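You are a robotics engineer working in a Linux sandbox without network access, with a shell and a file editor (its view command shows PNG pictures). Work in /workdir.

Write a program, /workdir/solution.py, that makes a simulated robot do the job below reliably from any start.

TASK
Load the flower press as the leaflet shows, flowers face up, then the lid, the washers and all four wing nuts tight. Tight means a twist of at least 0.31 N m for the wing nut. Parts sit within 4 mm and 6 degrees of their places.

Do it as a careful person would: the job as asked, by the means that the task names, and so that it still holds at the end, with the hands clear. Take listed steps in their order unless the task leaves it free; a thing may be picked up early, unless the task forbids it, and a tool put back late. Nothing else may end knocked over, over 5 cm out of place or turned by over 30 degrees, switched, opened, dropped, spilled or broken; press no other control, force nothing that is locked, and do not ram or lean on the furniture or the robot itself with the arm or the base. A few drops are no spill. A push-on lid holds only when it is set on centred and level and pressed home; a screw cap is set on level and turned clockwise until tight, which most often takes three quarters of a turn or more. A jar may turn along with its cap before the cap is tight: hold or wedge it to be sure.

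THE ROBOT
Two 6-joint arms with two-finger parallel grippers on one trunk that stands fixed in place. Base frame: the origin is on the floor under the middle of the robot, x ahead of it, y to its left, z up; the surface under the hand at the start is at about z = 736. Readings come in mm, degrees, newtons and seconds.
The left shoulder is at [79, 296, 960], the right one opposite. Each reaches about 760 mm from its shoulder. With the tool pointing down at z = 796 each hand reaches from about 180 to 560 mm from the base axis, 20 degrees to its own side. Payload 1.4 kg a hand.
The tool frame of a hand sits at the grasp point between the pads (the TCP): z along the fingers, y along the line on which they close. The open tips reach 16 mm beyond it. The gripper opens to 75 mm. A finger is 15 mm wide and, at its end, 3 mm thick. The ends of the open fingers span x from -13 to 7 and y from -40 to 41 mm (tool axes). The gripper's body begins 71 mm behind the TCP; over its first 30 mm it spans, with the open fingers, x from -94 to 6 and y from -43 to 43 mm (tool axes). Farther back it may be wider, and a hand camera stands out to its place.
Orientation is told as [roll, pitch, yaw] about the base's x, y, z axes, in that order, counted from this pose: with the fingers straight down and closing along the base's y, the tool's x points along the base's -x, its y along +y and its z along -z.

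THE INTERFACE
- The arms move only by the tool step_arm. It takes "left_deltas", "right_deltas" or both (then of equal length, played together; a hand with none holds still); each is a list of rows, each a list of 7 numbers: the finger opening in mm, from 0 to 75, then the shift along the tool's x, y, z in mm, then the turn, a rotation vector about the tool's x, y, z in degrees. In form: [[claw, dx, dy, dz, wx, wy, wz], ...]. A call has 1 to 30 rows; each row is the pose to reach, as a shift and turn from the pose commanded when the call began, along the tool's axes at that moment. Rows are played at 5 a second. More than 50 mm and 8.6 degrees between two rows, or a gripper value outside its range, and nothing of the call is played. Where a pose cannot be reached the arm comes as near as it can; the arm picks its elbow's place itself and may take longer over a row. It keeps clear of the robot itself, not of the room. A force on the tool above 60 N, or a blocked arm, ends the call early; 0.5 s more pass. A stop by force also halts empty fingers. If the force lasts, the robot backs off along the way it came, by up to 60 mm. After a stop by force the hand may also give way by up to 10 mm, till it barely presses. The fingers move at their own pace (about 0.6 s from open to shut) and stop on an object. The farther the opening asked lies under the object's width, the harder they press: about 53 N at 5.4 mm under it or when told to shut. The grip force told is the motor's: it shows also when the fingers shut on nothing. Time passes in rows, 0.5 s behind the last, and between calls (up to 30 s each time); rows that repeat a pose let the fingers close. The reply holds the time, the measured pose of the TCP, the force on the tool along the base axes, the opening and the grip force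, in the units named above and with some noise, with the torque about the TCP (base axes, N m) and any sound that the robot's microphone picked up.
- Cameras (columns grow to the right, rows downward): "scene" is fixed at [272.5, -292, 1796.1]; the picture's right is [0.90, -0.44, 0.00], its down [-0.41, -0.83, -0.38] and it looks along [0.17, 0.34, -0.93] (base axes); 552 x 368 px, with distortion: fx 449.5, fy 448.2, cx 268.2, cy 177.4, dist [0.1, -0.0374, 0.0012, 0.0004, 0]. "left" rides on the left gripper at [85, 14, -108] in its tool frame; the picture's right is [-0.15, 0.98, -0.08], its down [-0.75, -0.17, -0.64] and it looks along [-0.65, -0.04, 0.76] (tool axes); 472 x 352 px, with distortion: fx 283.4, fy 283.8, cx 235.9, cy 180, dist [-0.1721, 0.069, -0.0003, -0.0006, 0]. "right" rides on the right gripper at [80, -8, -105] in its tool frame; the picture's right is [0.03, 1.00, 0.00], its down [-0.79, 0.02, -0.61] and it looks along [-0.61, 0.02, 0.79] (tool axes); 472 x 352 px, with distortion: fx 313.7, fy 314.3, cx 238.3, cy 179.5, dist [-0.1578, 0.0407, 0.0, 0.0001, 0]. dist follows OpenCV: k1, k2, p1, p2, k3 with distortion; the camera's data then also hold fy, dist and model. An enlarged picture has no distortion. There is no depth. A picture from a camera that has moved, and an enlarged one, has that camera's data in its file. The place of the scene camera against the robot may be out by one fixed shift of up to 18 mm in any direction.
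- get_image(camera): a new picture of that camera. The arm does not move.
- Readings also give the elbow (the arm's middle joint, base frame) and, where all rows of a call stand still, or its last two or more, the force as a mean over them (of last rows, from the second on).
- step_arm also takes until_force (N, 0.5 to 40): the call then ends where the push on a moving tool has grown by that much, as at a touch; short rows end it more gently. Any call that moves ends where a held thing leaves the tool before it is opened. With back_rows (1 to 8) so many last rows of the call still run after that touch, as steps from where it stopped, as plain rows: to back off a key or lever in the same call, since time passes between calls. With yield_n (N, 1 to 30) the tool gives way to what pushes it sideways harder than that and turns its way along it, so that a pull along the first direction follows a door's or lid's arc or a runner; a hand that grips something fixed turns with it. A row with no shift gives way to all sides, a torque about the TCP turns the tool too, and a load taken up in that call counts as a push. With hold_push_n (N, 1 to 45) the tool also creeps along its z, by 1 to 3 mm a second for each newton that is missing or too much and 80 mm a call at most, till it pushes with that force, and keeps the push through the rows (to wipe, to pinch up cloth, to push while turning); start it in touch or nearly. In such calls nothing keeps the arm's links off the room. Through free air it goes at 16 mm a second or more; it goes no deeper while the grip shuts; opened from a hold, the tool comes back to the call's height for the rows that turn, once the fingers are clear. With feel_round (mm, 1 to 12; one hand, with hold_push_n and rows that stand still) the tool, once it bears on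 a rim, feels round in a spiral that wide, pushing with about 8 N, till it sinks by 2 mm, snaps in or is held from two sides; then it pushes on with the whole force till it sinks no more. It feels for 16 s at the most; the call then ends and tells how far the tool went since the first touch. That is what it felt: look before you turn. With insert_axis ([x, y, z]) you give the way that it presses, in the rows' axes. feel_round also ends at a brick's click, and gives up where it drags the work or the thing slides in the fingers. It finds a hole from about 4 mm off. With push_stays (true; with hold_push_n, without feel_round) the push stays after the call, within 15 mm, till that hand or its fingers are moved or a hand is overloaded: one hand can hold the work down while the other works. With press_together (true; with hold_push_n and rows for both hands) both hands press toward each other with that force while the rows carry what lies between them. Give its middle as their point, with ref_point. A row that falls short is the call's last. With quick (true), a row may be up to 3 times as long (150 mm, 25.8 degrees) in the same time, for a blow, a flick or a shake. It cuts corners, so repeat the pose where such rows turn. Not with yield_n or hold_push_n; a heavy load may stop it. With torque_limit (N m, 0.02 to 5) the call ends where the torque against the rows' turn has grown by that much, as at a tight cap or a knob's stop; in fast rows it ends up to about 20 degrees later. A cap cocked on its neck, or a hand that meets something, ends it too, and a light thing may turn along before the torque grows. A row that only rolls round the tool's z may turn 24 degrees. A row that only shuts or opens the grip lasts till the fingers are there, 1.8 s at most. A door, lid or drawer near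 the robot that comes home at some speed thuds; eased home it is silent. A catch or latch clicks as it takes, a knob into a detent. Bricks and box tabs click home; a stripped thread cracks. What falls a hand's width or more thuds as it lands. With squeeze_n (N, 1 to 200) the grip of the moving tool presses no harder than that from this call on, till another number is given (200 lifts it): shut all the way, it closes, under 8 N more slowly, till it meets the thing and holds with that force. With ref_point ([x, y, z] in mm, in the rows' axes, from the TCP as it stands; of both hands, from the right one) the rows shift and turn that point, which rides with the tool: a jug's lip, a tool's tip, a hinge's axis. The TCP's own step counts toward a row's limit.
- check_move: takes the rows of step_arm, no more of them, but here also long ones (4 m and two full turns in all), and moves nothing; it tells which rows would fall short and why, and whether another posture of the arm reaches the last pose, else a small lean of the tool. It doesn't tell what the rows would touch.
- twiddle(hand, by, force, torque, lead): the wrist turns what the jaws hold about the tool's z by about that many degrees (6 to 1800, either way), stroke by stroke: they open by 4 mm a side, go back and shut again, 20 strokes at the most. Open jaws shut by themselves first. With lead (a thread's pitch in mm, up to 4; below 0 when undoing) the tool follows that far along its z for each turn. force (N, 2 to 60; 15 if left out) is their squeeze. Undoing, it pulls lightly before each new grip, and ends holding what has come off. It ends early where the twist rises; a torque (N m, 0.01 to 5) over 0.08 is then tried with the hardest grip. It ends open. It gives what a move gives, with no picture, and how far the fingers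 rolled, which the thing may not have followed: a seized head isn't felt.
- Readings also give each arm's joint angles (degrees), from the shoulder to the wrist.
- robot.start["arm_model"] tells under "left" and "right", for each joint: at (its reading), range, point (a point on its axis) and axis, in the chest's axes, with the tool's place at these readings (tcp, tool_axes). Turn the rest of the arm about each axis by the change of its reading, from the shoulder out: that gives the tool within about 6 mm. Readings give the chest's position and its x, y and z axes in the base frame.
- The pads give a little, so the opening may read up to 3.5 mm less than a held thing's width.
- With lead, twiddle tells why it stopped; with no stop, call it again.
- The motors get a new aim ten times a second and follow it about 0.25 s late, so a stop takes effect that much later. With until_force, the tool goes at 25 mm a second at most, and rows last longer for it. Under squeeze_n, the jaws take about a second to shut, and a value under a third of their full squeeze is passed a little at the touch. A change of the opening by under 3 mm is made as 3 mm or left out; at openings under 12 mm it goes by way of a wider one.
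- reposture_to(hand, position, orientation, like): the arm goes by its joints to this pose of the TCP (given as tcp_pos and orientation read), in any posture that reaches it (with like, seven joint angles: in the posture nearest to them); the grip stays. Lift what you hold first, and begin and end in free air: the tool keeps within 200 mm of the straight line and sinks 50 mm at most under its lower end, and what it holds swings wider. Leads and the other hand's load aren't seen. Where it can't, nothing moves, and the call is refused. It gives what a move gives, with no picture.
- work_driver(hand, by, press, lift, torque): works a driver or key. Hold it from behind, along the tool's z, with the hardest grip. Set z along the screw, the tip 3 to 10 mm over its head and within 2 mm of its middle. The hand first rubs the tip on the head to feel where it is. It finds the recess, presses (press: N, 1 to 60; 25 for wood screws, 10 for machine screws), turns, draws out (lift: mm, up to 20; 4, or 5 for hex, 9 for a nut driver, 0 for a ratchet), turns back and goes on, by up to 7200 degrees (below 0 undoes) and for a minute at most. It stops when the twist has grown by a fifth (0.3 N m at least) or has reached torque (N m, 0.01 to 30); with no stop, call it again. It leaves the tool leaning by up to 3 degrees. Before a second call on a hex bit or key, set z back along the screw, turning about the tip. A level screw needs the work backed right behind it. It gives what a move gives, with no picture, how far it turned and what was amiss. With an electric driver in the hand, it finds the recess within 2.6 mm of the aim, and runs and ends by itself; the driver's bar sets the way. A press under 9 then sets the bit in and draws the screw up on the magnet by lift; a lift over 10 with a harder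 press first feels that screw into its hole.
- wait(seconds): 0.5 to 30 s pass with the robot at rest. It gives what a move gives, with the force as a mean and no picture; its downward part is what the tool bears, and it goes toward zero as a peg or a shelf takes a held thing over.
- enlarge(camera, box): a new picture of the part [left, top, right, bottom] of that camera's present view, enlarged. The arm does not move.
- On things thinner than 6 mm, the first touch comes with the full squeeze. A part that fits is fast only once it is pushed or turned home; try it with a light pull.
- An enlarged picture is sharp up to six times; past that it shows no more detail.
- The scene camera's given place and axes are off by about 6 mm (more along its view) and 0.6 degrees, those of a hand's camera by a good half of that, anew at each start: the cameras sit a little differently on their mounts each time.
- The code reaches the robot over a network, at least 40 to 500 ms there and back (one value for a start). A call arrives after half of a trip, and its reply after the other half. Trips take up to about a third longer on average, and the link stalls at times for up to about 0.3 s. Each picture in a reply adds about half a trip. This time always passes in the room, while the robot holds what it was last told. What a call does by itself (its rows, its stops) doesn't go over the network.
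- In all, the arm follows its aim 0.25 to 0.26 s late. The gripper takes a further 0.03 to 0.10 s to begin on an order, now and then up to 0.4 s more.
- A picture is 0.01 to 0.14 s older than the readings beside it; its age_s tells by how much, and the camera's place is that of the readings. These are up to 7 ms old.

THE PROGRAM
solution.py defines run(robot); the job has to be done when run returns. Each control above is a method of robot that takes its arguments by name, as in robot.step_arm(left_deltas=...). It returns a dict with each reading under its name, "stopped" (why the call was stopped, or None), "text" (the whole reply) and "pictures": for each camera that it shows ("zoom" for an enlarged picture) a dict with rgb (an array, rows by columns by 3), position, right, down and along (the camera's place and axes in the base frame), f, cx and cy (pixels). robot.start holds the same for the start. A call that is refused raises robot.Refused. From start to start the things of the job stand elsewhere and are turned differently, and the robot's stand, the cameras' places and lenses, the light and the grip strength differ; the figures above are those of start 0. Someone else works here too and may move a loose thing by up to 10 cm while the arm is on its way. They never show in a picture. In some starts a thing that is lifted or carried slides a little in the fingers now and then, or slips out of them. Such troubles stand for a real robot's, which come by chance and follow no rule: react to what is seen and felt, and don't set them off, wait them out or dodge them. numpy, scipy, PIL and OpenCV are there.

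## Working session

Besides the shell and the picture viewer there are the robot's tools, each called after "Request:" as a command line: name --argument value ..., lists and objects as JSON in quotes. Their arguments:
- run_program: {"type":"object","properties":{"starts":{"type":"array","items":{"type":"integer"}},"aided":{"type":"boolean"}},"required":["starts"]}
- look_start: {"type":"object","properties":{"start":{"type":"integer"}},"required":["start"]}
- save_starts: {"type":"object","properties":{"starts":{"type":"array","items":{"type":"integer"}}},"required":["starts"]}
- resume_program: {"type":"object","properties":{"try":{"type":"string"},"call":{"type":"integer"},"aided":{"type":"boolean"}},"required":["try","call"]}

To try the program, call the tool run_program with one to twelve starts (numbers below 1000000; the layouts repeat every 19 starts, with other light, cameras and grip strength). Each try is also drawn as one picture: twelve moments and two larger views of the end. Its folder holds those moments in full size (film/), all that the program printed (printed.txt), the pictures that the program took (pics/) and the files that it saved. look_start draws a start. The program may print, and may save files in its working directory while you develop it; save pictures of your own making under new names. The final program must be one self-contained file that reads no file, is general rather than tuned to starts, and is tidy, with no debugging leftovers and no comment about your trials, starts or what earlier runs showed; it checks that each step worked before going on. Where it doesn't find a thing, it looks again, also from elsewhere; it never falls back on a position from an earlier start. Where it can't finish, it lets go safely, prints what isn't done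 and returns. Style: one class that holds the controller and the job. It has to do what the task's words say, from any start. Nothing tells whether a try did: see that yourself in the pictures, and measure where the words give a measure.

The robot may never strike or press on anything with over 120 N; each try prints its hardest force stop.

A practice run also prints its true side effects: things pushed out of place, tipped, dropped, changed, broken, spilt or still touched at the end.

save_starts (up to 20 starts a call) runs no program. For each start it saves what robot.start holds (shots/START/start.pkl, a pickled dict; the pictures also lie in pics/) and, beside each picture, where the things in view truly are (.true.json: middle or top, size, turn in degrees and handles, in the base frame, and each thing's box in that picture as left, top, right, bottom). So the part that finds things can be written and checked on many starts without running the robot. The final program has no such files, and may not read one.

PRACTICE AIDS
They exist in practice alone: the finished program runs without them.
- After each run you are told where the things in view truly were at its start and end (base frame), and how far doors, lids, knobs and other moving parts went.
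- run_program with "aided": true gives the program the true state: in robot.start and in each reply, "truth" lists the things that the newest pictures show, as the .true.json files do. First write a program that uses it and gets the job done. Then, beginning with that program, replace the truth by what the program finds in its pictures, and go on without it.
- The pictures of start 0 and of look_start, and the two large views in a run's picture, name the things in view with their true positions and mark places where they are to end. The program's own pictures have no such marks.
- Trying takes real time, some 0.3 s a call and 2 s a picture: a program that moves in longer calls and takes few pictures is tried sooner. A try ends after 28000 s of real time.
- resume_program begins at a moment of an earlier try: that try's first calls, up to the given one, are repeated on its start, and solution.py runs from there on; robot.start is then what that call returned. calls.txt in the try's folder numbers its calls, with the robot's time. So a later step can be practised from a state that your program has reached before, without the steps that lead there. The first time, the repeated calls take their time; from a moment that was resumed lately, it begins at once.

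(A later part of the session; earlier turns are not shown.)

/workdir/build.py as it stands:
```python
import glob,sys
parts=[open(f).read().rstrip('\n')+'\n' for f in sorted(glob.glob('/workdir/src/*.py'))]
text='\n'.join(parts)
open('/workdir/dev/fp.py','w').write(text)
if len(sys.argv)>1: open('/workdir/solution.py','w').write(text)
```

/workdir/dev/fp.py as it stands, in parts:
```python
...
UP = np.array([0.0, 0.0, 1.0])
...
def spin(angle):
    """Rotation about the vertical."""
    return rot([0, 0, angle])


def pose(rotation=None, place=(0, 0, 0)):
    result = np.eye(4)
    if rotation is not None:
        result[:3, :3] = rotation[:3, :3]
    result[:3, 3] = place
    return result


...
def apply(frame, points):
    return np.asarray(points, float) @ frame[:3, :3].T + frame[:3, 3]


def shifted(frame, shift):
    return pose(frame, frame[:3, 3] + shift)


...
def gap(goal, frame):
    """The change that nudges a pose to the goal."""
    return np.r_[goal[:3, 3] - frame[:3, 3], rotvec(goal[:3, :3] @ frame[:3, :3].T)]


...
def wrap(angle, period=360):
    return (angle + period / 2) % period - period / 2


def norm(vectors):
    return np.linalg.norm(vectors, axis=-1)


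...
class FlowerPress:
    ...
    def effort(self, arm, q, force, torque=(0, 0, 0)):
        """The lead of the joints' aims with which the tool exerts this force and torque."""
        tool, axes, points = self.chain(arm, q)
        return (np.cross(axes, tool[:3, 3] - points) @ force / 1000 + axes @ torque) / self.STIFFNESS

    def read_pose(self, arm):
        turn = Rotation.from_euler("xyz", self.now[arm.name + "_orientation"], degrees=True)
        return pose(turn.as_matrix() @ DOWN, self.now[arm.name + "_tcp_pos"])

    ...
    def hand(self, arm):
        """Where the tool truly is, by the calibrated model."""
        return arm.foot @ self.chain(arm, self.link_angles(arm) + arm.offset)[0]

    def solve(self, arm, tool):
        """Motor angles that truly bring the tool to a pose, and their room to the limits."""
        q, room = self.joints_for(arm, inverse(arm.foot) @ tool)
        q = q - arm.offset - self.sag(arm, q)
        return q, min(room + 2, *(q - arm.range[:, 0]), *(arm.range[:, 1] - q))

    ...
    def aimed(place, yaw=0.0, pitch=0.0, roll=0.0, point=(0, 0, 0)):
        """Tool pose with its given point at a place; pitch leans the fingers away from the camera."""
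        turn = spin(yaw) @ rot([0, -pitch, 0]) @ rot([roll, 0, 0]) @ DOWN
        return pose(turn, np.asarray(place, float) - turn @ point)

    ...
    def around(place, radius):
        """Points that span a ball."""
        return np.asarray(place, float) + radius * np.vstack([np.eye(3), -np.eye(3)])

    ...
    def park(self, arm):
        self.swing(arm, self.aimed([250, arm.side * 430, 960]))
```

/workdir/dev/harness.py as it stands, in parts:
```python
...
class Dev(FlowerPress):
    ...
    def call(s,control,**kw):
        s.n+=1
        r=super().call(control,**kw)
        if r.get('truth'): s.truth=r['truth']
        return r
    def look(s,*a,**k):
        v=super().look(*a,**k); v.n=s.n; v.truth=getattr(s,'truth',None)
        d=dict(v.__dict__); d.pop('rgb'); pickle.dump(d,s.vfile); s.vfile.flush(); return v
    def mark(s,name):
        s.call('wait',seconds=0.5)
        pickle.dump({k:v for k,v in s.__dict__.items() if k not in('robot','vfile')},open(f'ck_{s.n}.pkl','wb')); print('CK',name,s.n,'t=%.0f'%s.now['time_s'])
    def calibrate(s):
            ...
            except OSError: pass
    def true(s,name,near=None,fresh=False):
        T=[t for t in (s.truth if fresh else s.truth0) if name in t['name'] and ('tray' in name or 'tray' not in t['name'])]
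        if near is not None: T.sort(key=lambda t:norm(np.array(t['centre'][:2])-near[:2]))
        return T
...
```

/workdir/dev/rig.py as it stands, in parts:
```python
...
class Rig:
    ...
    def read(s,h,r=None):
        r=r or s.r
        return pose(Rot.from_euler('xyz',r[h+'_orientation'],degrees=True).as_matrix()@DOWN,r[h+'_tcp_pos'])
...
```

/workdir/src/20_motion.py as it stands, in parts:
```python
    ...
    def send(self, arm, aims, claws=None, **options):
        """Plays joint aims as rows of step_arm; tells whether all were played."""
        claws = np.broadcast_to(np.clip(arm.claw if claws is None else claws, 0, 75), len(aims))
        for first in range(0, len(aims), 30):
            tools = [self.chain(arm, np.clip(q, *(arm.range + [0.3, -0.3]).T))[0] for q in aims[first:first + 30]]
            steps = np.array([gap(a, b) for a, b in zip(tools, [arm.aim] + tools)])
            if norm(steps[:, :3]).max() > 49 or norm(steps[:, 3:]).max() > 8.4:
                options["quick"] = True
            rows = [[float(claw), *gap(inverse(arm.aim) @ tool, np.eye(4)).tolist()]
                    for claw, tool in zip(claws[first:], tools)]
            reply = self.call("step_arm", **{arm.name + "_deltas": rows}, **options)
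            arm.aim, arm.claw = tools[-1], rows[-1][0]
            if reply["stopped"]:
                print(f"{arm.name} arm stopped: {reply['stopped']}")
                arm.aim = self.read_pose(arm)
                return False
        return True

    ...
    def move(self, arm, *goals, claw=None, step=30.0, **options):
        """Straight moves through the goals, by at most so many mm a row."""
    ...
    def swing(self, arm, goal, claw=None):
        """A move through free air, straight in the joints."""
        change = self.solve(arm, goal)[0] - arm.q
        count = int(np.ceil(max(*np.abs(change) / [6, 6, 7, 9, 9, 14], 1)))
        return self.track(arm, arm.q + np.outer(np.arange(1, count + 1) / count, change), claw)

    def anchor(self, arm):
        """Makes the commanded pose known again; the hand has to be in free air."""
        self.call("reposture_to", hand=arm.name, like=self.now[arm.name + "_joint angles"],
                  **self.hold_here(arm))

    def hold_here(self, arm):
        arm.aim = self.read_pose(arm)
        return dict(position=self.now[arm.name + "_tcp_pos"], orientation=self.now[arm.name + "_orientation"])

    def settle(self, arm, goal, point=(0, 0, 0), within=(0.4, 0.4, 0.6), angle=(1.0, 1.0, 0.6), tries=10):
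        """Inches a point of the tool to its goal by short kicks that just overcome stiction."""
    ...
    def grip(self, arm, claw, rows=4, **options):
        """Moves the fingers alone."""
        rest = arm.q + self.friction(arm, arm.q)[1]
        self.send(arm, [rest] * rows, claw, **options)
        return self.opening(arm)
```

View /workdir/tmp/s.png

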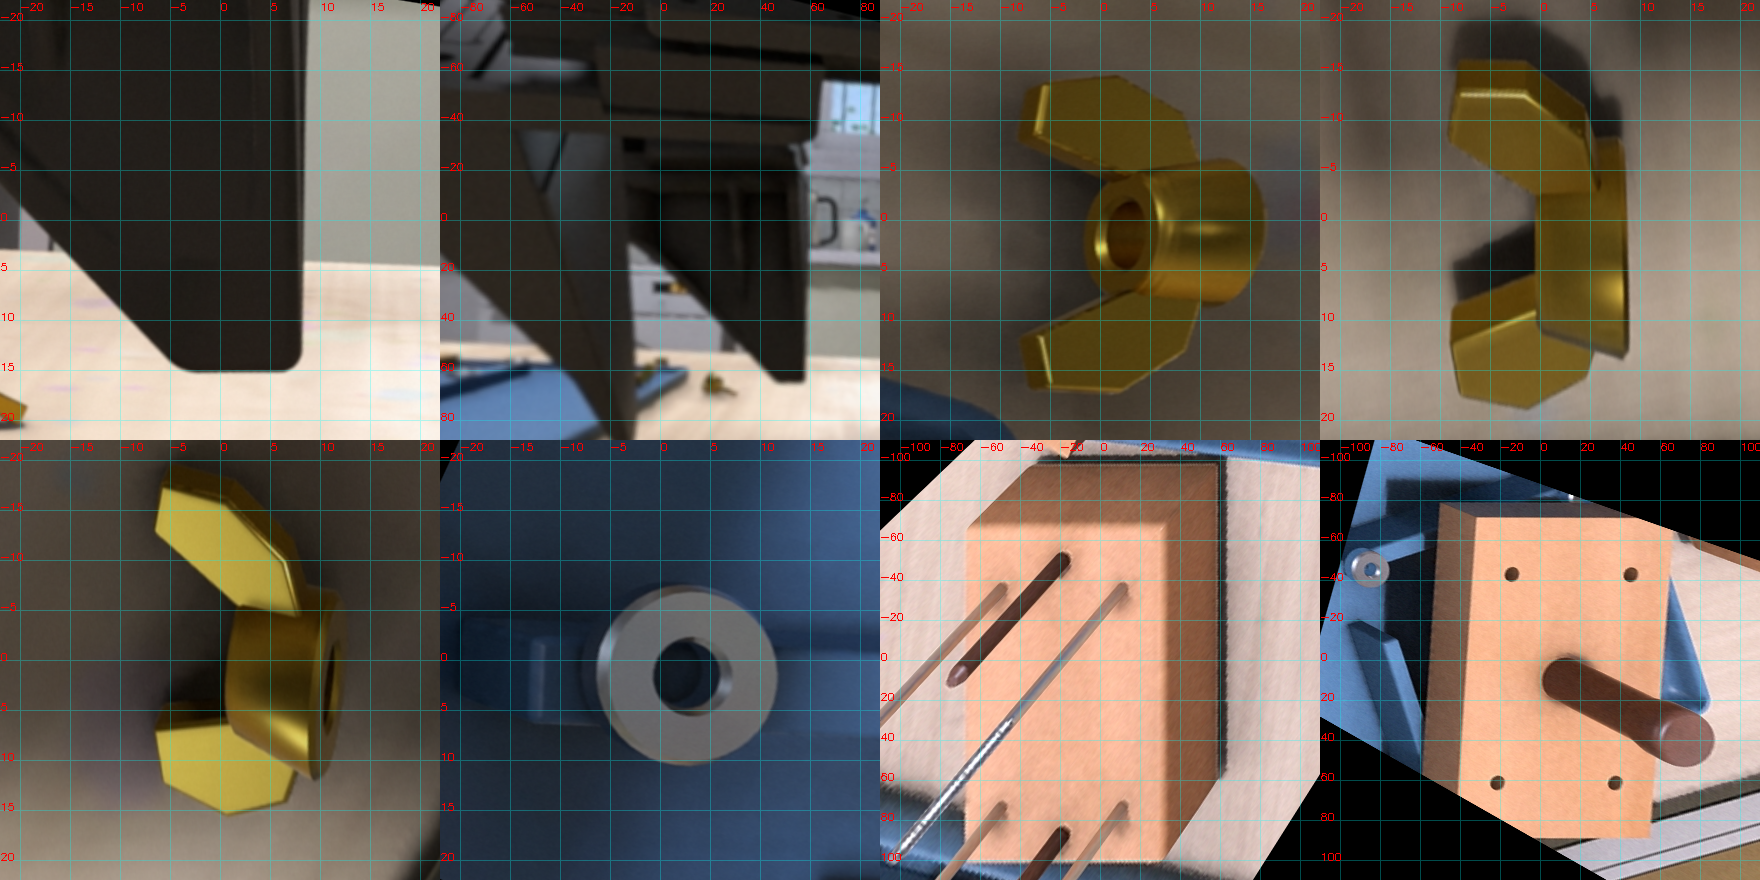

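```bash
cd /workdir
python3 - <<'E'
t=open('dev/harness.py').read()
t=t.replace("        if r.get('truth'): s.truth=r['truth']\n","""        if r.get('truth'): s.truth=r['truth']
        if control not in('enlarge','get_image'):
            odd=[l for l in r['text'].split('\\n') if not l.startswith(('time_s','left_','right_','chest','left joints','right joints'))]
            if odd: print('  [%d %s]'%(s.n,control),odd)
""")
t=t.replace("    def true(s,","""    def see(s):
        s.call('get_image',camera='scene'); T=list(s.truth)
        for c in('left','right'):
            s.call('get_image',camera=c); T+=[t for t in s.truth if not any(t['name']==u['name'] and norm(np.array(t['centre'])-u['centre'])<3 for u in T)]
        s.truth=T
    def tp(s,name,near=None):
        s.see(); t=s.true(name,near,True)[0]; print('   T',t['name'],t['centre'],t['yaw'],t['tilt']); return np.array(t['centre']),t['yaw']
    def ft(s,a): return np.r_[s.now.get(a.name+'_mean force',s.now[a.name+'_force']),s.now[a.name+'_ft_torque']]
    def true(s,""")
open('dev/harness.py','w').write(t)
t=open('src/20_motion.py').read()
t=t.replace("""            if reply["stopped"]:
                print(f"{arm.name} arm stopped: {reply['stopped']}")
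                arm.aim = self.read_pose(arm)
                return False
""","""            if reply["stopped"] or " short" in reply["text"]:
                self.anchor(arm)
                return False
""")
t=t.replace('''        """Makes the commanded pose known again; the hand has to be in free air."""
        self.call("reposture_to", hand=arm.name, like=self.now[arm.name + "_joint angles"],
                  **self.hold_here(arm))

    def hold_here(self, arm):
        arm.aim = self.read_pose(arm)
        return dict(position=self.now[arm.name + "_tcp_pos"], orientation=self.now[arm.name + "_orientation"])
''','''        """Commands the pose in which the hand is, so that its aim is known again."""
        arm.aim = self.read_pose(arm)
        self.call("reposture_to", hand=arm.name, like=self.now[arm.name + "_joint angles"],
                  position=self.now[arm.name + "_tcp_pos"], orientation=self.now[arm.name + "_orientation"])
''')
open('src/20_motion.py','w').write(t)
E
python3 build.py
cat > solution.py <<'E'
import sys; sys.path.insert(0,'/workdir/dev')
from harness import *
def run(robot):
    s=Dev(robot); s.calibrate(); s.mark('cal'); L,R=s.arms; rs=np.random.RandomState(0)
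    P=np.array([250,-220,s.table+80]); s.swing(R,s.aimed(P))
    for k in range(12):
        G=s.aimed(P+[60,0,0]+rs.uniform(-30,30,3),rs.uniform(-30,100)); s.move(R,G); e=gap(G,s.hand(R)); n=s.n
        ok=s.settle(R,G); print(e,ok,s.n-n,gap(G,s.hand(R)))
    print(R.kick.T)
    G=s.aimed([280,-200,s.table+22]); s.move(R,G,claw=20); s.settle(R,G)
    for z in (17,15,13,11,8):
        s.move(R,s.aimed([280,-200,s.table+z]),step=2); print(z,s.hand(R)[:3,3]-[0,0,s.table],s.ft(R))
    q=R.q.copy()
    for f in (5,10,20,30):
        s.send(R,[q+s.effort(R,q,-UP*f)]*4); print(f,s.effort(R,q,-UP*f),R.q-q,s.hand(R)[:3,3]-[0,0,s.table],s.ft(R))
    s.move(R,s.aimed([280,-200,s.table+80]))
    c,yaw=s.tp('nut',[354,-18])
    G=s.aimed([c[0],c[1],s.table+5],wrap(yaw+90-40,180)+40,point=[1,0,14]); s.move(R,shifted(G,UP*25),claw=46); s.settle(R,shifted(G,UP*25),within=1); s.move(R,G,step=6); s.settle(R,G,within=.7)
    s.look(R,s.around(c,25)); print(s.grip(R,0,6,squeeze_n=20),s.now['right_grip_force']); s.look(R,s.around(c,25))
    s.move(R,shifted(G,UP*100)); s.look(R,apply(s.hand(R),s.around([0,0,10],25))); s.move(R,s.aimed([300,-250,s.table+130],30))
    c,yaw=s.tp('base'); k=s.true('base')[0]['size'][0]/160; yaw=wrap(yaw+45,180)-45
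    B=pose(spin(yaw),[c[0],c[1],s.table]); H=s.aimed([-52*k,0,38],0,15,point=[-6,0,5]); print(s.solve(L,B@H),s.solve(L,shifted(B@H,UP*50)))
    s.swing(L,shifted(B@H@pose(None,[30,0,-60]),UP*30)); s.move(L,B@H@pose(None,[20,0,-50]),B@H,step=12); s.settle(L,B@H,within=1.5); s.look(L)
    print(s.grip(L,0,6,squeeze_n=200)); s.look(L); s.mark('gripped')
    B2=pose(spin(-45),[330,-20,s.table]); s.move(L,B2@H,step=12); print(gap(B2@H,s.hand(L)),s.ft(L)); s.tp('base'); s.look(L)
    s.move(L,B2@H,step=12); print(gap(B2@H,s.hand(L)),s.ft(L))
    s.grip(L,75); s.move(L,shifted(s.hand(L),UP*70),step=15); s.look(L); s.park(L); s.tp('base'); s.mark('moved')
E
```

```text
(no output)
```

Request:
run_program --starts '[18]' --aided true

```text
start 18: the program ran to its end; ended at 272 s after 182 calls; force stops 0; side effects: fp nut0 is still touched; picture: runs/010_start18/film.png
truly, at the start (base frame, mm): flower press base middle [517.0, 114.0, 782.0], turned -98.0 degrees; spacer card middle [425.0, 285.0, 763.0], turned 96.0 degrees; daisy blotter middle [476.0, 429.0, 763.0], turned 98.0 degrees; spacer card middle [630.0, 313.0, 763.0], turned 101.0 degrees; fern blotter middle [566.0, 303.0, 763.0], turned -80.0 degrees; spacer card middle [487.0, 293.0, 763.0], turned -81.0 degrees; pansy blotter middle [542.0, 435.0, 763.0], turned -82.0 degrees; spacer card middle [611.0, 446.0, 763.0], turned 102.0 degrees; flower press lid middle [563.0, -76.0, 777.0], turned 59.0 degrees; thick washer middle [514.0, -27.0, 761.0], turned -95.0 degrees; thick washer middle [512.0, -146.0, 761.0], turned -77.0 degrees; thick washer middle [513.0, -198.0, 761.0], turned -81.0 degrees; wing nut middle [354.0, -18.0, 755.0], turned -144.0 degrees; wing nut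 middle [437.0, -102.0, 759.0], turned 109.0 degrees; wing nut middle [422.0, -253.0, 755.0], turned 177.0 degrees; wing nut middle [430.0, -188.0, 759.0], turned 117.0 degrees
truly, at the end (base frame, mm): flower press base middle [322.0, -16.0, 782.0], turned -49.0 degrees; spacer card middle [425.0, 285.0, 763.0], turned 96.0 degrees; daisy blotter middle [476.0, 429.0, 763.0], turned 98.0 degrees; spacer card middle [630.0, 313.0, 763.0], turned 101.0 degrees; fern blotter middle [566.0, 303.0, 763.0], turned -80.0 degrees; spacer card middle [487.0, 293.0, 763.0], turned -81.0 degrees; pansy blotter middle [542.0, 435.0, 763.0], turned -82.0 degrees; spacer card middle [611.0, 446.0, 763.0], turned 102.0 degrees; flower press lid middle [531.0, -125.0, 777.0], turned 78.0 degrees; thick washer middle [468.0, -94.0, 761.0], turned -75.0 degrees; thick washer middle [506.0, -207.0, 761.0], turned -57.0 degrees; thick washer middle [525.0, -256.0, 761.0], turned -60.0 degrees; wing nut middle [308.0, -252.0, 867.0], turned 120.0 degrees; wing nut middle [421.0, -192.0, 759.0], turned 129.0 degrees; wing nut middle [440.0, -343.0, 755.0], turned 178.0 degrees; wing nut middle [443.0, -275.0, 759.0], turned 137.0 degrees
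 -0.17  0.14 -0.02  0.17]
[-0.12  0.22 -0.38  0.01  0.11  0.43] True 0 [-0.12  0.22 -0.38  0.01  0.11  0.43]
[ 0.97  0.25  0.6   0.06 -0.02 -0.5 ] True 2 [-0.14  0.13 -0.35 -0.04  0.36 -0.11]
[ 0.25  0.47 -0.31  0.03 -0.04 -0.48] True 1 [ 0.23  0.01 -0.31  0.03 -0.05 -0.13]
[-1.12 -0.63 -0.25  0.03  0.07  0.36] True 3 [-0.01 -0.06  0.17  0.21 -0.2   0.52]
[ 0.61  2.23  0.37  0.07 -0.19 -0.16] True 2 [-0.14 -0.27 -0.28 -0.73  0.03  0.01]
[ 1.13  0.46  0.56 -0.06 -0.2   0.44] True 2 [ 0.16  0.11 -0.23 -0.17  0.02  0.  ]
[ 1.77  0.65  0.7   0.   -0.06 -0.45] True 1 [ 0.04  0.19  0.26 -0.03  0.52  0.13]
[ 0.18 -0.77 -0.12 -0.1  -0.02 -0.32] True 1 [-0.08  0.   -0.27  0.24  0.15  0.07]
[-1.24 -1.33 -0.39 -0.43  0.51  0.41] True 3 [ 0.07  0.07  0.07 -0.05  0.07  0.01]
[-1.25 -0.91 -0.81 -0.02 -0.03 -0.56] True 3 [-0.18 -0.13 -0.13  0.36 -0.4  -0.04]
[ 0.99  1.18  1.7  -0.04 -0.19  0.13] True 4 [ 0.02  0.21 -0.08 -0.37  0.18  0.19]
[[2.   1.96 2.   1.79 1.83 2.19]
 [2.   1.62 2.   2.27 2.09 1.69]]
17 [ 279.49 -200.22   16.39] [ 0.6  -0.5  -0.1   0.    0.   -0.04]
15 [ 280.61 -200.23   15.1 ] [ 1.3  -0.2   1.3   0.02 -0.05 -0.02]
13 [ 280.19 -200.3    14.36] [-1.3  -1.    3.1   0.08 -0.05 -0.02]
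11 [ 280.16 -200.29   14.35] [-0.7   0.6   5.1   0.05 -0.1  -0.05]
8 [ 280.23 -200.26   14.16] [-1.3  -1.1   6.3   0.08 -0.05 -0.05]
5 [ 0.    0.79  0.4  -1.33  0.37  0.02] [-0.03 -0.03  0.   -0.    0.08  0.02] [ 280.39 -200.43   14.24] [ 0.67 -0.42  6.23  0.15 -0.05 -0.05]
10 [ 0.    1.57  0.79 -2.66  0.75  0.05] [-0.12  0.03 -0.01  0.01  0.09 -0.01] [ 280.43 -200.44   14.26] [ 0.21 -0.52  7.95  0.08  0.   -0.03]
20 [ 0.    3.14  1.58 -5.31  1.49  0.1 ] [-0.06  0.08  0.03 -0.08  0.23  0.  ] [ 280.6  -200.8    14.22] [ 0.36 -0.61 17.57  0.21  0.04 -0.09]
30 [ 0.    4.71  2.37 -7.97  2.24  0.15] [-0.07  0.1   0.1  -0.16  0.26  0.01] [ 280.46 -200.94   13.98] [ 0.48 -0.88 27.09  0.3   0.03 -0.08]
   T wing nut [354.0, -18.0, 755.0] -144.0 0
29.8 16.2
   T flower press base [517.0, 114.0, 782.0] -98.0 0
(array([ 16.81,  56.03,  64.15,  54.97,  75.19, -81.65]), np.float64(32.14232643455057)) (array([ 16.77,  53.01,  58.18,  63.97,  75.19, -81.68]), np.float64(23.14865143916998))
59.8
CK gripped 168 t=253
[-0.18 -7.74  1.57 -1.94 -0.05 -0.17] [ 3.2  -1.1  -0.8   0.01  0.02  0.02]
   T flower press base [328.0, -12.0, 783.0] -48.0 1
[ 3.6  -5.12  1.67 -1.39 -0.85  0.05] [ 1.1  -1.6  -0.5   0.12  0.03  0.01]
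   T flower press base [322.0, -16.0, 782.0] -49.0 0
CK moved 182 t=272
```

```bash
cd /workdir && ls . src dev tmp runs cache && wc -l src/*.py dev/harness.py && cat build.py
```

```text
.:
build.py
cache
dev
pics
runs
shots
solution.py
src
start0
tmp

cache:
198_220_1810.pkl
272_-292_1796.pkl

dev:
__pycache__
fp.py
harness.py
kin.py
kin2.py
rig.py
vis.py

runs:
002_start1
003_start4
004_start0
005_start0
005_start18
005_start4
006_start0
007_start0
008_start0
008_start14
008_start18
008_start2
008_start4
008_start7
009_start0
010_start18

src:
00_head.py
10_arm.py
20_motion.py
30_camera.py
40_calibrate.py

tmp:
a.py
b.py
c.py
cal.py
d.py
fit1.py
fit2.py
fit3.py
m0.png
m18.png
m9.png
mont.py
mont2.py
o1
plot.py
reach.py
s.png
sfm.py
sfm_005_start0.pkl
sfm_005_start18.pkl
sfm_005_start4.pkl
sheet.py
tr.py
   98 src/00_head.py
  125 src/10_arm.py
  115 src/20_motion.py
   61 src/30_camera.py
  202 src/40_calibrate.py
   72 dev/harness.py
  673 total
import glob,sys
parts=[open(f).read().rstrip('\n')+'\n' for f in sorted(glob.glob('/workdir/src/*.py'))]
text='\n'.join(parts)
open('/workdir/dev/fp.py','w').write(text)
if len(sys.argv)>1: open('/workdir/solution.py','w').write(text)
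```

```bash
cd /workdir && cat src/00_head.py src/10_arm.py src/20_motion.py
```

```text
"""Loads a flower press as its leaflet shows and tightens the four wing nuts.

Lengths are in mm and angles in degrees. A pose is a 4 x 4 matrix.
"""
from itertools import permutations, product
from types import SimpleNamespace as Record

import cv2
import numpy as np
from scipy import ndimage, sparse
from scipy.spatial.transform import Rotation

UP = np.array([0.0, 0.0, 1.0])
DOWN = np.diag([-1.0, 1.0, -1.0])
JOINTS = [0, 1, 3, 4, 5, 6]


def rot(vector):
    """Rotation matrix of a rotation vector."""
    return cv2.Rodrigues(np.radians(np.asarray(vector, float)))[0]


def rotvec(matrix):
    """Rotation vector of a rotation matrix."""
    return np.degrees(Rotation.from_matrix(matrix[:3, :3]).as_rotvec())


def spin(angle):
    """Rotation about the vertical."""
    return rot([0, 0, angle])


def pose(rotation=None, place=(0, 0, 0)):
    result = np.eye(4)
    if rotation is not None:
        result[:3, :3] = rotation[:3, :3]
    result[:3, 3] = place
    return result


def inverse(frame):
    return pose(frame[:3, :3].T, -frame[:3, :3].T @ frame[:3, 3])


def apply(frame, points):
    return np.asarray(points, float) @ frame[:3, :3].T + frame[:3, 3]


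def shifted(frame, shift):
    return pose(frame, frame[:3, 3] + shift)


def nudged(frame, change):
    """The pose after a shift and a turn about its own origin, both in the outer axes."""
    return pose(rot(change[3:6]) @ frame[:3, :3], frame[:3, 3] + change[:3])


def gap(goal, frame):
    """The change that nudges a pose to the goal."""
    return np.r_[goal[:3, 3] - frame[:3, 3], rotvec(goal[:3, :3] @ frame[:3, :3].T)]


def bearing(vector):
    return float(np.degrees(np.arctan2(vector[1], vector[0])))


def wrap(angle, period=360):
    return (angle + period / 2) % period - period / 2


def norm(vectors):
    return np.linalg.norm(vectors, axis=-1)


def unit(vectors):
    return vectors / (norm(vectors)[..., None] + 1e-12)


def blur(image, sigma):
    return cv2.GaussianBlur(image, (0, 0), sigma)


def disc(radius):
    return cv2.getStructuringElement(cv2.MORPH_ELLIPSE, (2 * int(radius) + 1,) * 2)


class FlowerPress:
    """The controller and the job."""

    def __init__(self, robot):
        self.robot = robot
        self.now = robot.start
        self.lenses = robot.start["pictures"]
        self.left = self.make_arm("left", 1)
        self.right = self.make_arm("right", -1)
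        self.arms = (self.left, self.right)
        self.table = 742.0
        self.scene_pose = self.camera_pose(self.lenses["scene"])
    # ------------------------------------------------------------------ arm model

    PLAY = np.array([0.17, 0.06, 0.02, 0.04, 0.07, 0.06])
    STIFFNESS = np.array([1.4, 1.4, 1.4, 0.17, 0.17, 0.1])

    def make_arm(self, name, side):
        """Closed-form geometry from the arm's model, and the state that is kept of it."""
        model = self.now["arm_model"][name]
        chest = np.array(self.now["chest position"]).round()
        points = np.array(model["point"])[JOINTS] + chest
        axes = np.array(model["axis"])[JOINTS]
        tool = pose(rot(rotvec(np.array(model["tool_axes"]).T)), model["tcp"] + chest)
        wrist = points[5] + axes[5] * ((points[4] - points[5]) @ axes[5])
        shoulder = np.r_[points[0, :2], points[1, 2]]
        arm = Record(
            name=name, side=side, shoulder=shoulder, range=np.array(model["range"])[JOINTS],
            links=norm(np.diff([shoulder, *points[1:4], wrist], axis=0)),
            crank=tool[:3, :3].T @ (tool[:3, 3] - wrist), zero=np.zeros(6),
            sign=np.sign([axes[0, 2], 1, 1, 1, axes[4] @ np.cross(tool[:3, 2], axes[3]),
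                          -axes[5] @ tool[:3, 2]]),
            offset=np.zeros(6), foot=np.eye(4), play=np.zeros(6), kick=np.full((6, 2), 2.0),
            claw=float(self.now[name + "_opening"]), load=0.0)
        arm.zero = np.array(model["at"])[JOINTS] - self.joints_for(arm, tool)[0]
        arm.q = self.read_joints(arm)
        arm.aim = self.chain(arm, arm.q)[0]
        arm.told_mount = inverse(arm.aim) @ self.camera_pose(self.lenses[name])
        arm.mount = arm.told_mount
        return arm

    @staticmethod
    def chain(arm, q):
        """Tool pose, joint axes and a point on each axis."""
        angle = (q - arm.zero) * arm.sign
        facing = spin(angle[0])
        points = [arm.shoulder, arm.shoulder + facing[:, 0] * arm.links[0]]
        for k in (1, 2, 3):
            link = facing @ rot([0, angle[1:k + 1].sum() - 180, 0])
            points.append(points[-1] - link[:, 2] * arm.links[k])
        hand = link @ rot([angle[4], 0, 0]) @ spin(angle[5]) @ DOWN
        axes = np.array([UP, facing[:, 1], facing[:, 1], facing[:, 1], link[:, 0], -hand[:, 2]])
        return (pose(hand, points[-1] + hand @ arm.crank), axes * arm.sign[:, None],
                np.array(points + points[-1:]))

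    @staticmethod
    def joints_for(arm, tool):
        """Joint angles for a tool pose, and how far they are from the arm's limits."""
        wrist = tool[:3, 3] - tool[:3, :3] @ arm.crank - arm.shoulder
        hand = spin(-bearing(wrist)) @ tool[:3, :3] @ DOWN
        pitch = np.arctan2(hand[0, 2], hand[2, 2])
        stub, upper, fore, last = arm.links
        out = norm(wrist[:2]) - stub + last * np.sin(pitch)
        high = wrist[2] + last * np.cos(pitch)
        stretch = (out ** 2 + high ** 2 - upper ** 2 - fore ** 2) / (2 * upper * fore)
        elbow = np.arccos(np.clip(stretch, -1, 1))
        lean = np.arctan2(out, high) - np.arctan2(fore * np.sin(elbow), upper + fore * np.cos(elbow))
        angles = np.degrees([lean, elbow, pitch + np.pi - lean - elbow,
                             -np.arcsin(np.clip(hand[1, 2], -1, 1)), np.arctan2(hand[1, 0], hand[1, 1])])
        q = np.r_[bearing(wrist), angles] * arm.sign + arm.zero
        return q, min(*(q - arm.range[:, 0]), *(arm.range[:, 1] - q), (1 - stretch) * 100)

    @staticmethod
    def jacobian(axes, points, place):
        """Shift of a place and turn, per degree about each axis."""
        return np.vstack([np.radians(np.cross(axes, place - points)).T, axes.T])

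    def joint_loads(self, arm, q):
        """Torque of the arm's own weight about each joint, in N m."""
        tool, axes, points = self.chain(arm, q)
        places = np.vstack([(points[:4] + points[1:5]) / 2, points[5], apply(tool, [-35, 0, -95])])
        weights = np.array([0, 1.4, 1.0, 0.45, 0.4, 0.6])[:, None] * 9.81e-3
        beyond = np.triu(np.ones((6, 6)))
        lever = beyond @ (weights * places) - (beyond @ weights) * points
        return lever[:, 0] * axes[:, 1] - lever[:, 1] * axes[:, 0]

    def sag(self, arm, q):
        """How far each link hangs beyond its motor."""
        load = self.joint_loads(arm, q)
        return load * [0, 0.012, 0, 0.5, 0.4, 0] + np.tanh(20 * load) * [0, 0, 0, 0.11, 0.08, 0]

    def friction(self, arm, q):
        """Half-width and middle of the band of aims within which each joint stays put."""
        load = self.joint_loads(arm, q)
        width = [0.4, 0.5, 0.65, 0.6, 0.6, 0.63] + np.abs(load) * [0, 0.085, 0, 0.3, 0.8, 0]
        middle = -load * [0, 0.012, 0.05, 0, 0, 0] + self.effort(arm, q, UP * arm.load)
        return width, middle

    def effort(self, arm, q, force, torque=(0, 0, 0)):
        """The lead of the joints' aims with which the tool exerts this force and torque."""
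        tool, axes, points = self.chain(arm, q)
        return (np.cross(axes, tool[:3, 3] - points) @ force / 1000 + axes @ torque) / self.STIFFNESS

    def read_pose(self, arm):
        turn = Rotation.from_euler("xyz", self.now[arm.name + "_orientation"], degrees=True)
        return pose(turn.as_matrix() @ DOWN, self.now[arm.name + "_tcp_pos"])

    def read_joints(self, arm):
        """Motor angles from the joint readings and the read tool pose together."""
        q = np.array(self.now[arm.name + "_joint angles"])[JOINTS]
        tool, axes, points = self.chain(arm, q)
        trust = np.repeat([10.0, 15.0], 3)
        slope = self.jacobian(axes, points, tool[:3, 3]) * trust[:, None]
        error = gap(self.read_pose(arm), tool) * trust
        return q + np.linalg.solve(slope.T @ slope + 625 * np.eye(6), slope.T @ error)

    def link_angles(self, arm):
        return arm.q + arm.play + self.sag(arm, arm.q)

    def hand(self, arm):
        """Where the tool truly is, by the calibrated model."""
        return arm.foot @ self.chain(arm, self.link_angles(arm) + arm.offset)[0]

    def solve(self, arm, tool):
        """Motor angles that truly bring the tool to a pose, and their room to the limits."""
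        q, room = self.joints_for(arm, inverse(arm.foot) @ tool)
        q = q - arm.offset - self.sag(arm, q)
        return q, min(room + 2, *(q - arm.range[:, 0]), *(arm.range[:, 1] - q))

    def opening(self, arm):
        return self.now[arm.name + "_opening"]

    @staticmethod
    def aimed(place, yaw=0.0, pitch=0.0, roll=0.0, point=(0, 0, 0)):
        """Tool pose with its given point at a place; pitch leans the fingers away from the camera."""
        turn = spin(yaw) @ rot([0, -pitch, 0]) @ rot([roll, 0, 0]) @ DOWN
        return pose(turn, np.asarray(place, float) - turn @ point)
    # ------------------------------------------------------------------ motion

    def call(self, control, **arguments):
        """Uses one of the robot's controls and takes in its readings."""
        reply = getattr(self.robot, control)(**arguments)
        if "left_tcp_pos" in reply:
            self.now = reply
            for arm in self.arms:
                self.follow(arm, self.read_joints(arm))
        return reply

    def follow(self, arm, q):
        """Tracks on which side of its gear play each link lies."""
        arm.play = np.clip(arm.play - (q - arm.q), -self.PLAY, self.PLAY)
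        arm.q = q

    def send(self, arm, aims, claws=None, **options):
        """Plays joint aims as rows of step_arm; tells whether all were played."""
        claws = np.broadcast_to(np.clip(arm.claw if claws is None else claws, 0, 75), len(aims))
        for first in range(0, len(aims), 30):
            tools = [self.chain(arm, np.clip(q, *(arm.range + [0.3, -0.3]).T))[0] for q in aims[first:first + 30]]
            steps = np.array([gap(a, b) for a, b in zip(tools, [arm.aim] + tools)])
            if norm(steps[:, :3]).max() > 49 or norm(steps[:, 3:]).max() > 8.4:
                options["quick"] = True
            rows = [[float(claw), *gap(inverse(arm.aim) @ tool, np.eye(4)).tolist()]
                    for claw, tool in zip(claws[first:], tools)]
            reply = self.call("step_arm", **{arm.name + "_deltas": rows}, **options)
            arm.aim, arm.claw = tools[-1], rows[-1][0]
            if reply["stopped"] or " short" in reply["text"]:
                self.anchor(arm)
                return False
        return True

    def track(self, arm, path, claw=None, dwell=2, **options):
        """Follows a path of motor angles, with each aim leading by that joint's friction."""
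        path = np.vstack([arm.q, path])
        pace = np.diff(path, axis=0)
        way = np.clip(pace / 0.08, -1, 1)
        way = np.vstack([way[:1] * 0.9, np.clip(way[:-1] + way[1:], -1, 1), way[-1:]])
        bands = [self.friction(arm, q) for q in path]
        aims = [q + middle + width * sense for q, (width, middle), sense in zip(path, bands, way)]
        aims += aims[-1:] * dwell + [path[-1] + bands[-1][1]]
        for q in path[1:-1]:
            self.follow(arm, q)
        done = self.send(arm, aims, claw, **options)
        if done:
            arm.play = np.where(np.abs(pace[-1]) > 0.6, -np.sign(pace[-1]) * self.PLAY, arm.play)
        return done

    def move(self, arm, *goals, claw=None, step=30.0, **options):
        """Straight moves through the goals, by at most so many mm a row."""
        path, tool = [], self.hand(arm)
        for goal in goals:
            change = gap(goal, tool)
            count = int(np.ceil(max(norm(change[:3]) / step, norm(change[3:]) / min(step / 3, 12), 1)))
            path += [self.solve(arm, nudged(tool, change * k / count))[0] for k in range(1, count + 1)]
            tool = goal
        path = np.array(path)
        path += np.clip(np.diff(np.vstack([arm.q + arm.play, path]), axis=0) / 0.08, -1, 1) * self.PLAY
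        return self.track(arm, path, claw, **options)

    def swing(self, arm, goal, claw=None):
        """A move through free air, straight in the joints."""
        change = self.solve(arm, goal)[0] - arm.q
        count = int(np.ceil(max(*np.abs(change) / [6, 6, 7, 9, 9, 14], 1)))
        return self.track(arm, arm.q + np.outer(np.arange(1, count + 1) / count, change), claw)

    def anchor(self, arm):
        """Commands the pose in which the hand is, so that its aim is known again."""
        arm.aim = self.read_pose(arm)
        self.call("reposture_to", hand=arm.name, like=self.now[arm.name + "_joint angles"],
                  position=self.now[arm.name + "_tcp_pos"], orientation=self.now[arm.name + "_orientation"])

    def settle(self, arm, goal, point=(0, 0, 0), within=(0.4, 0.4, 0.6), angle=(1.0, 1.0, 0.6), tries=10):
        """Inches a point of the tool to its goal by short kicks that just overcome stiction."""
        offset = pose(None, point)
        scale = np.r_[np.broadcast_to(within, 3), np.broadcast_to(angle, 3)]
        for attempt in range(tries + 1):
            error = gap(goal @ offset, self.hand(arm) @ offset) / scale
            if np.abs(error).max() < 1 or attempt == tries:
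                return np.abs(error).max() < 1
            tool, axes, points = self.chain(arm, arm.q)
            slope = self.jacobian(axes, points, apply(tool, point)) / scale[:, None]
            wanted = self.fewest_joints(slope, error)
            sense = np.sign(wanted)
            wanted = wanted + np.abs(sense) * arm.play + sense * self.PLAY
            if np.abs(wanted).max() > 1.2:
                self.track(arm, [arm.q + wanted])
                continue
            width, middle = self.friction(arm, arm.q)
            which = (np.arange(6), (sense > 0).astype(int))
            before, rest = arm.q, arm.q + middle + wanted / 2
            kick = sense * (width * arm.kick[which] + 1.5 * np.abs(wanted))
            self.send(arm, [before + middle, before + middle + kick, rest])
            went = (arm.q - before) * sense
            short = np.abs(wanted) - went
            change = np.where(went < 0.05, np.maximum(short, 0.15), short) * np.abs(sense)
            arm.kick[which] = np.clip(arm.kick[which] + 0.9 * change / width, 1.0, 3.6)

    @staticmethod
    def fewest_joints(slope, error):
        """A joint step that removes most of an error while it stirs few and light joints."""
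        cost = 0.03 + (0.07 * norm(slope.T)) ** 2
        best = (np.inf, None)
        for used in list(product((0, 1), repeat=6))[1:]:
            part = slope * used
            step = np.linalg.solve(part.T @ part + 0.2 * np.eye(6), part.T @ error)
            best = min(best, (norm(part @ step - error) ** 2 + cost @ used, step), key=lambda pair: pair[0])
        return best[1]

    def grip(self, arm, claw, rows=4, **options):
        """Moves the fingers alone."""
        rest = arm.q + self.friction(arm, arm.q)[1]
        self.send(arm, [rest] * rows, claw, **options)
        return self.opening(arm)
```

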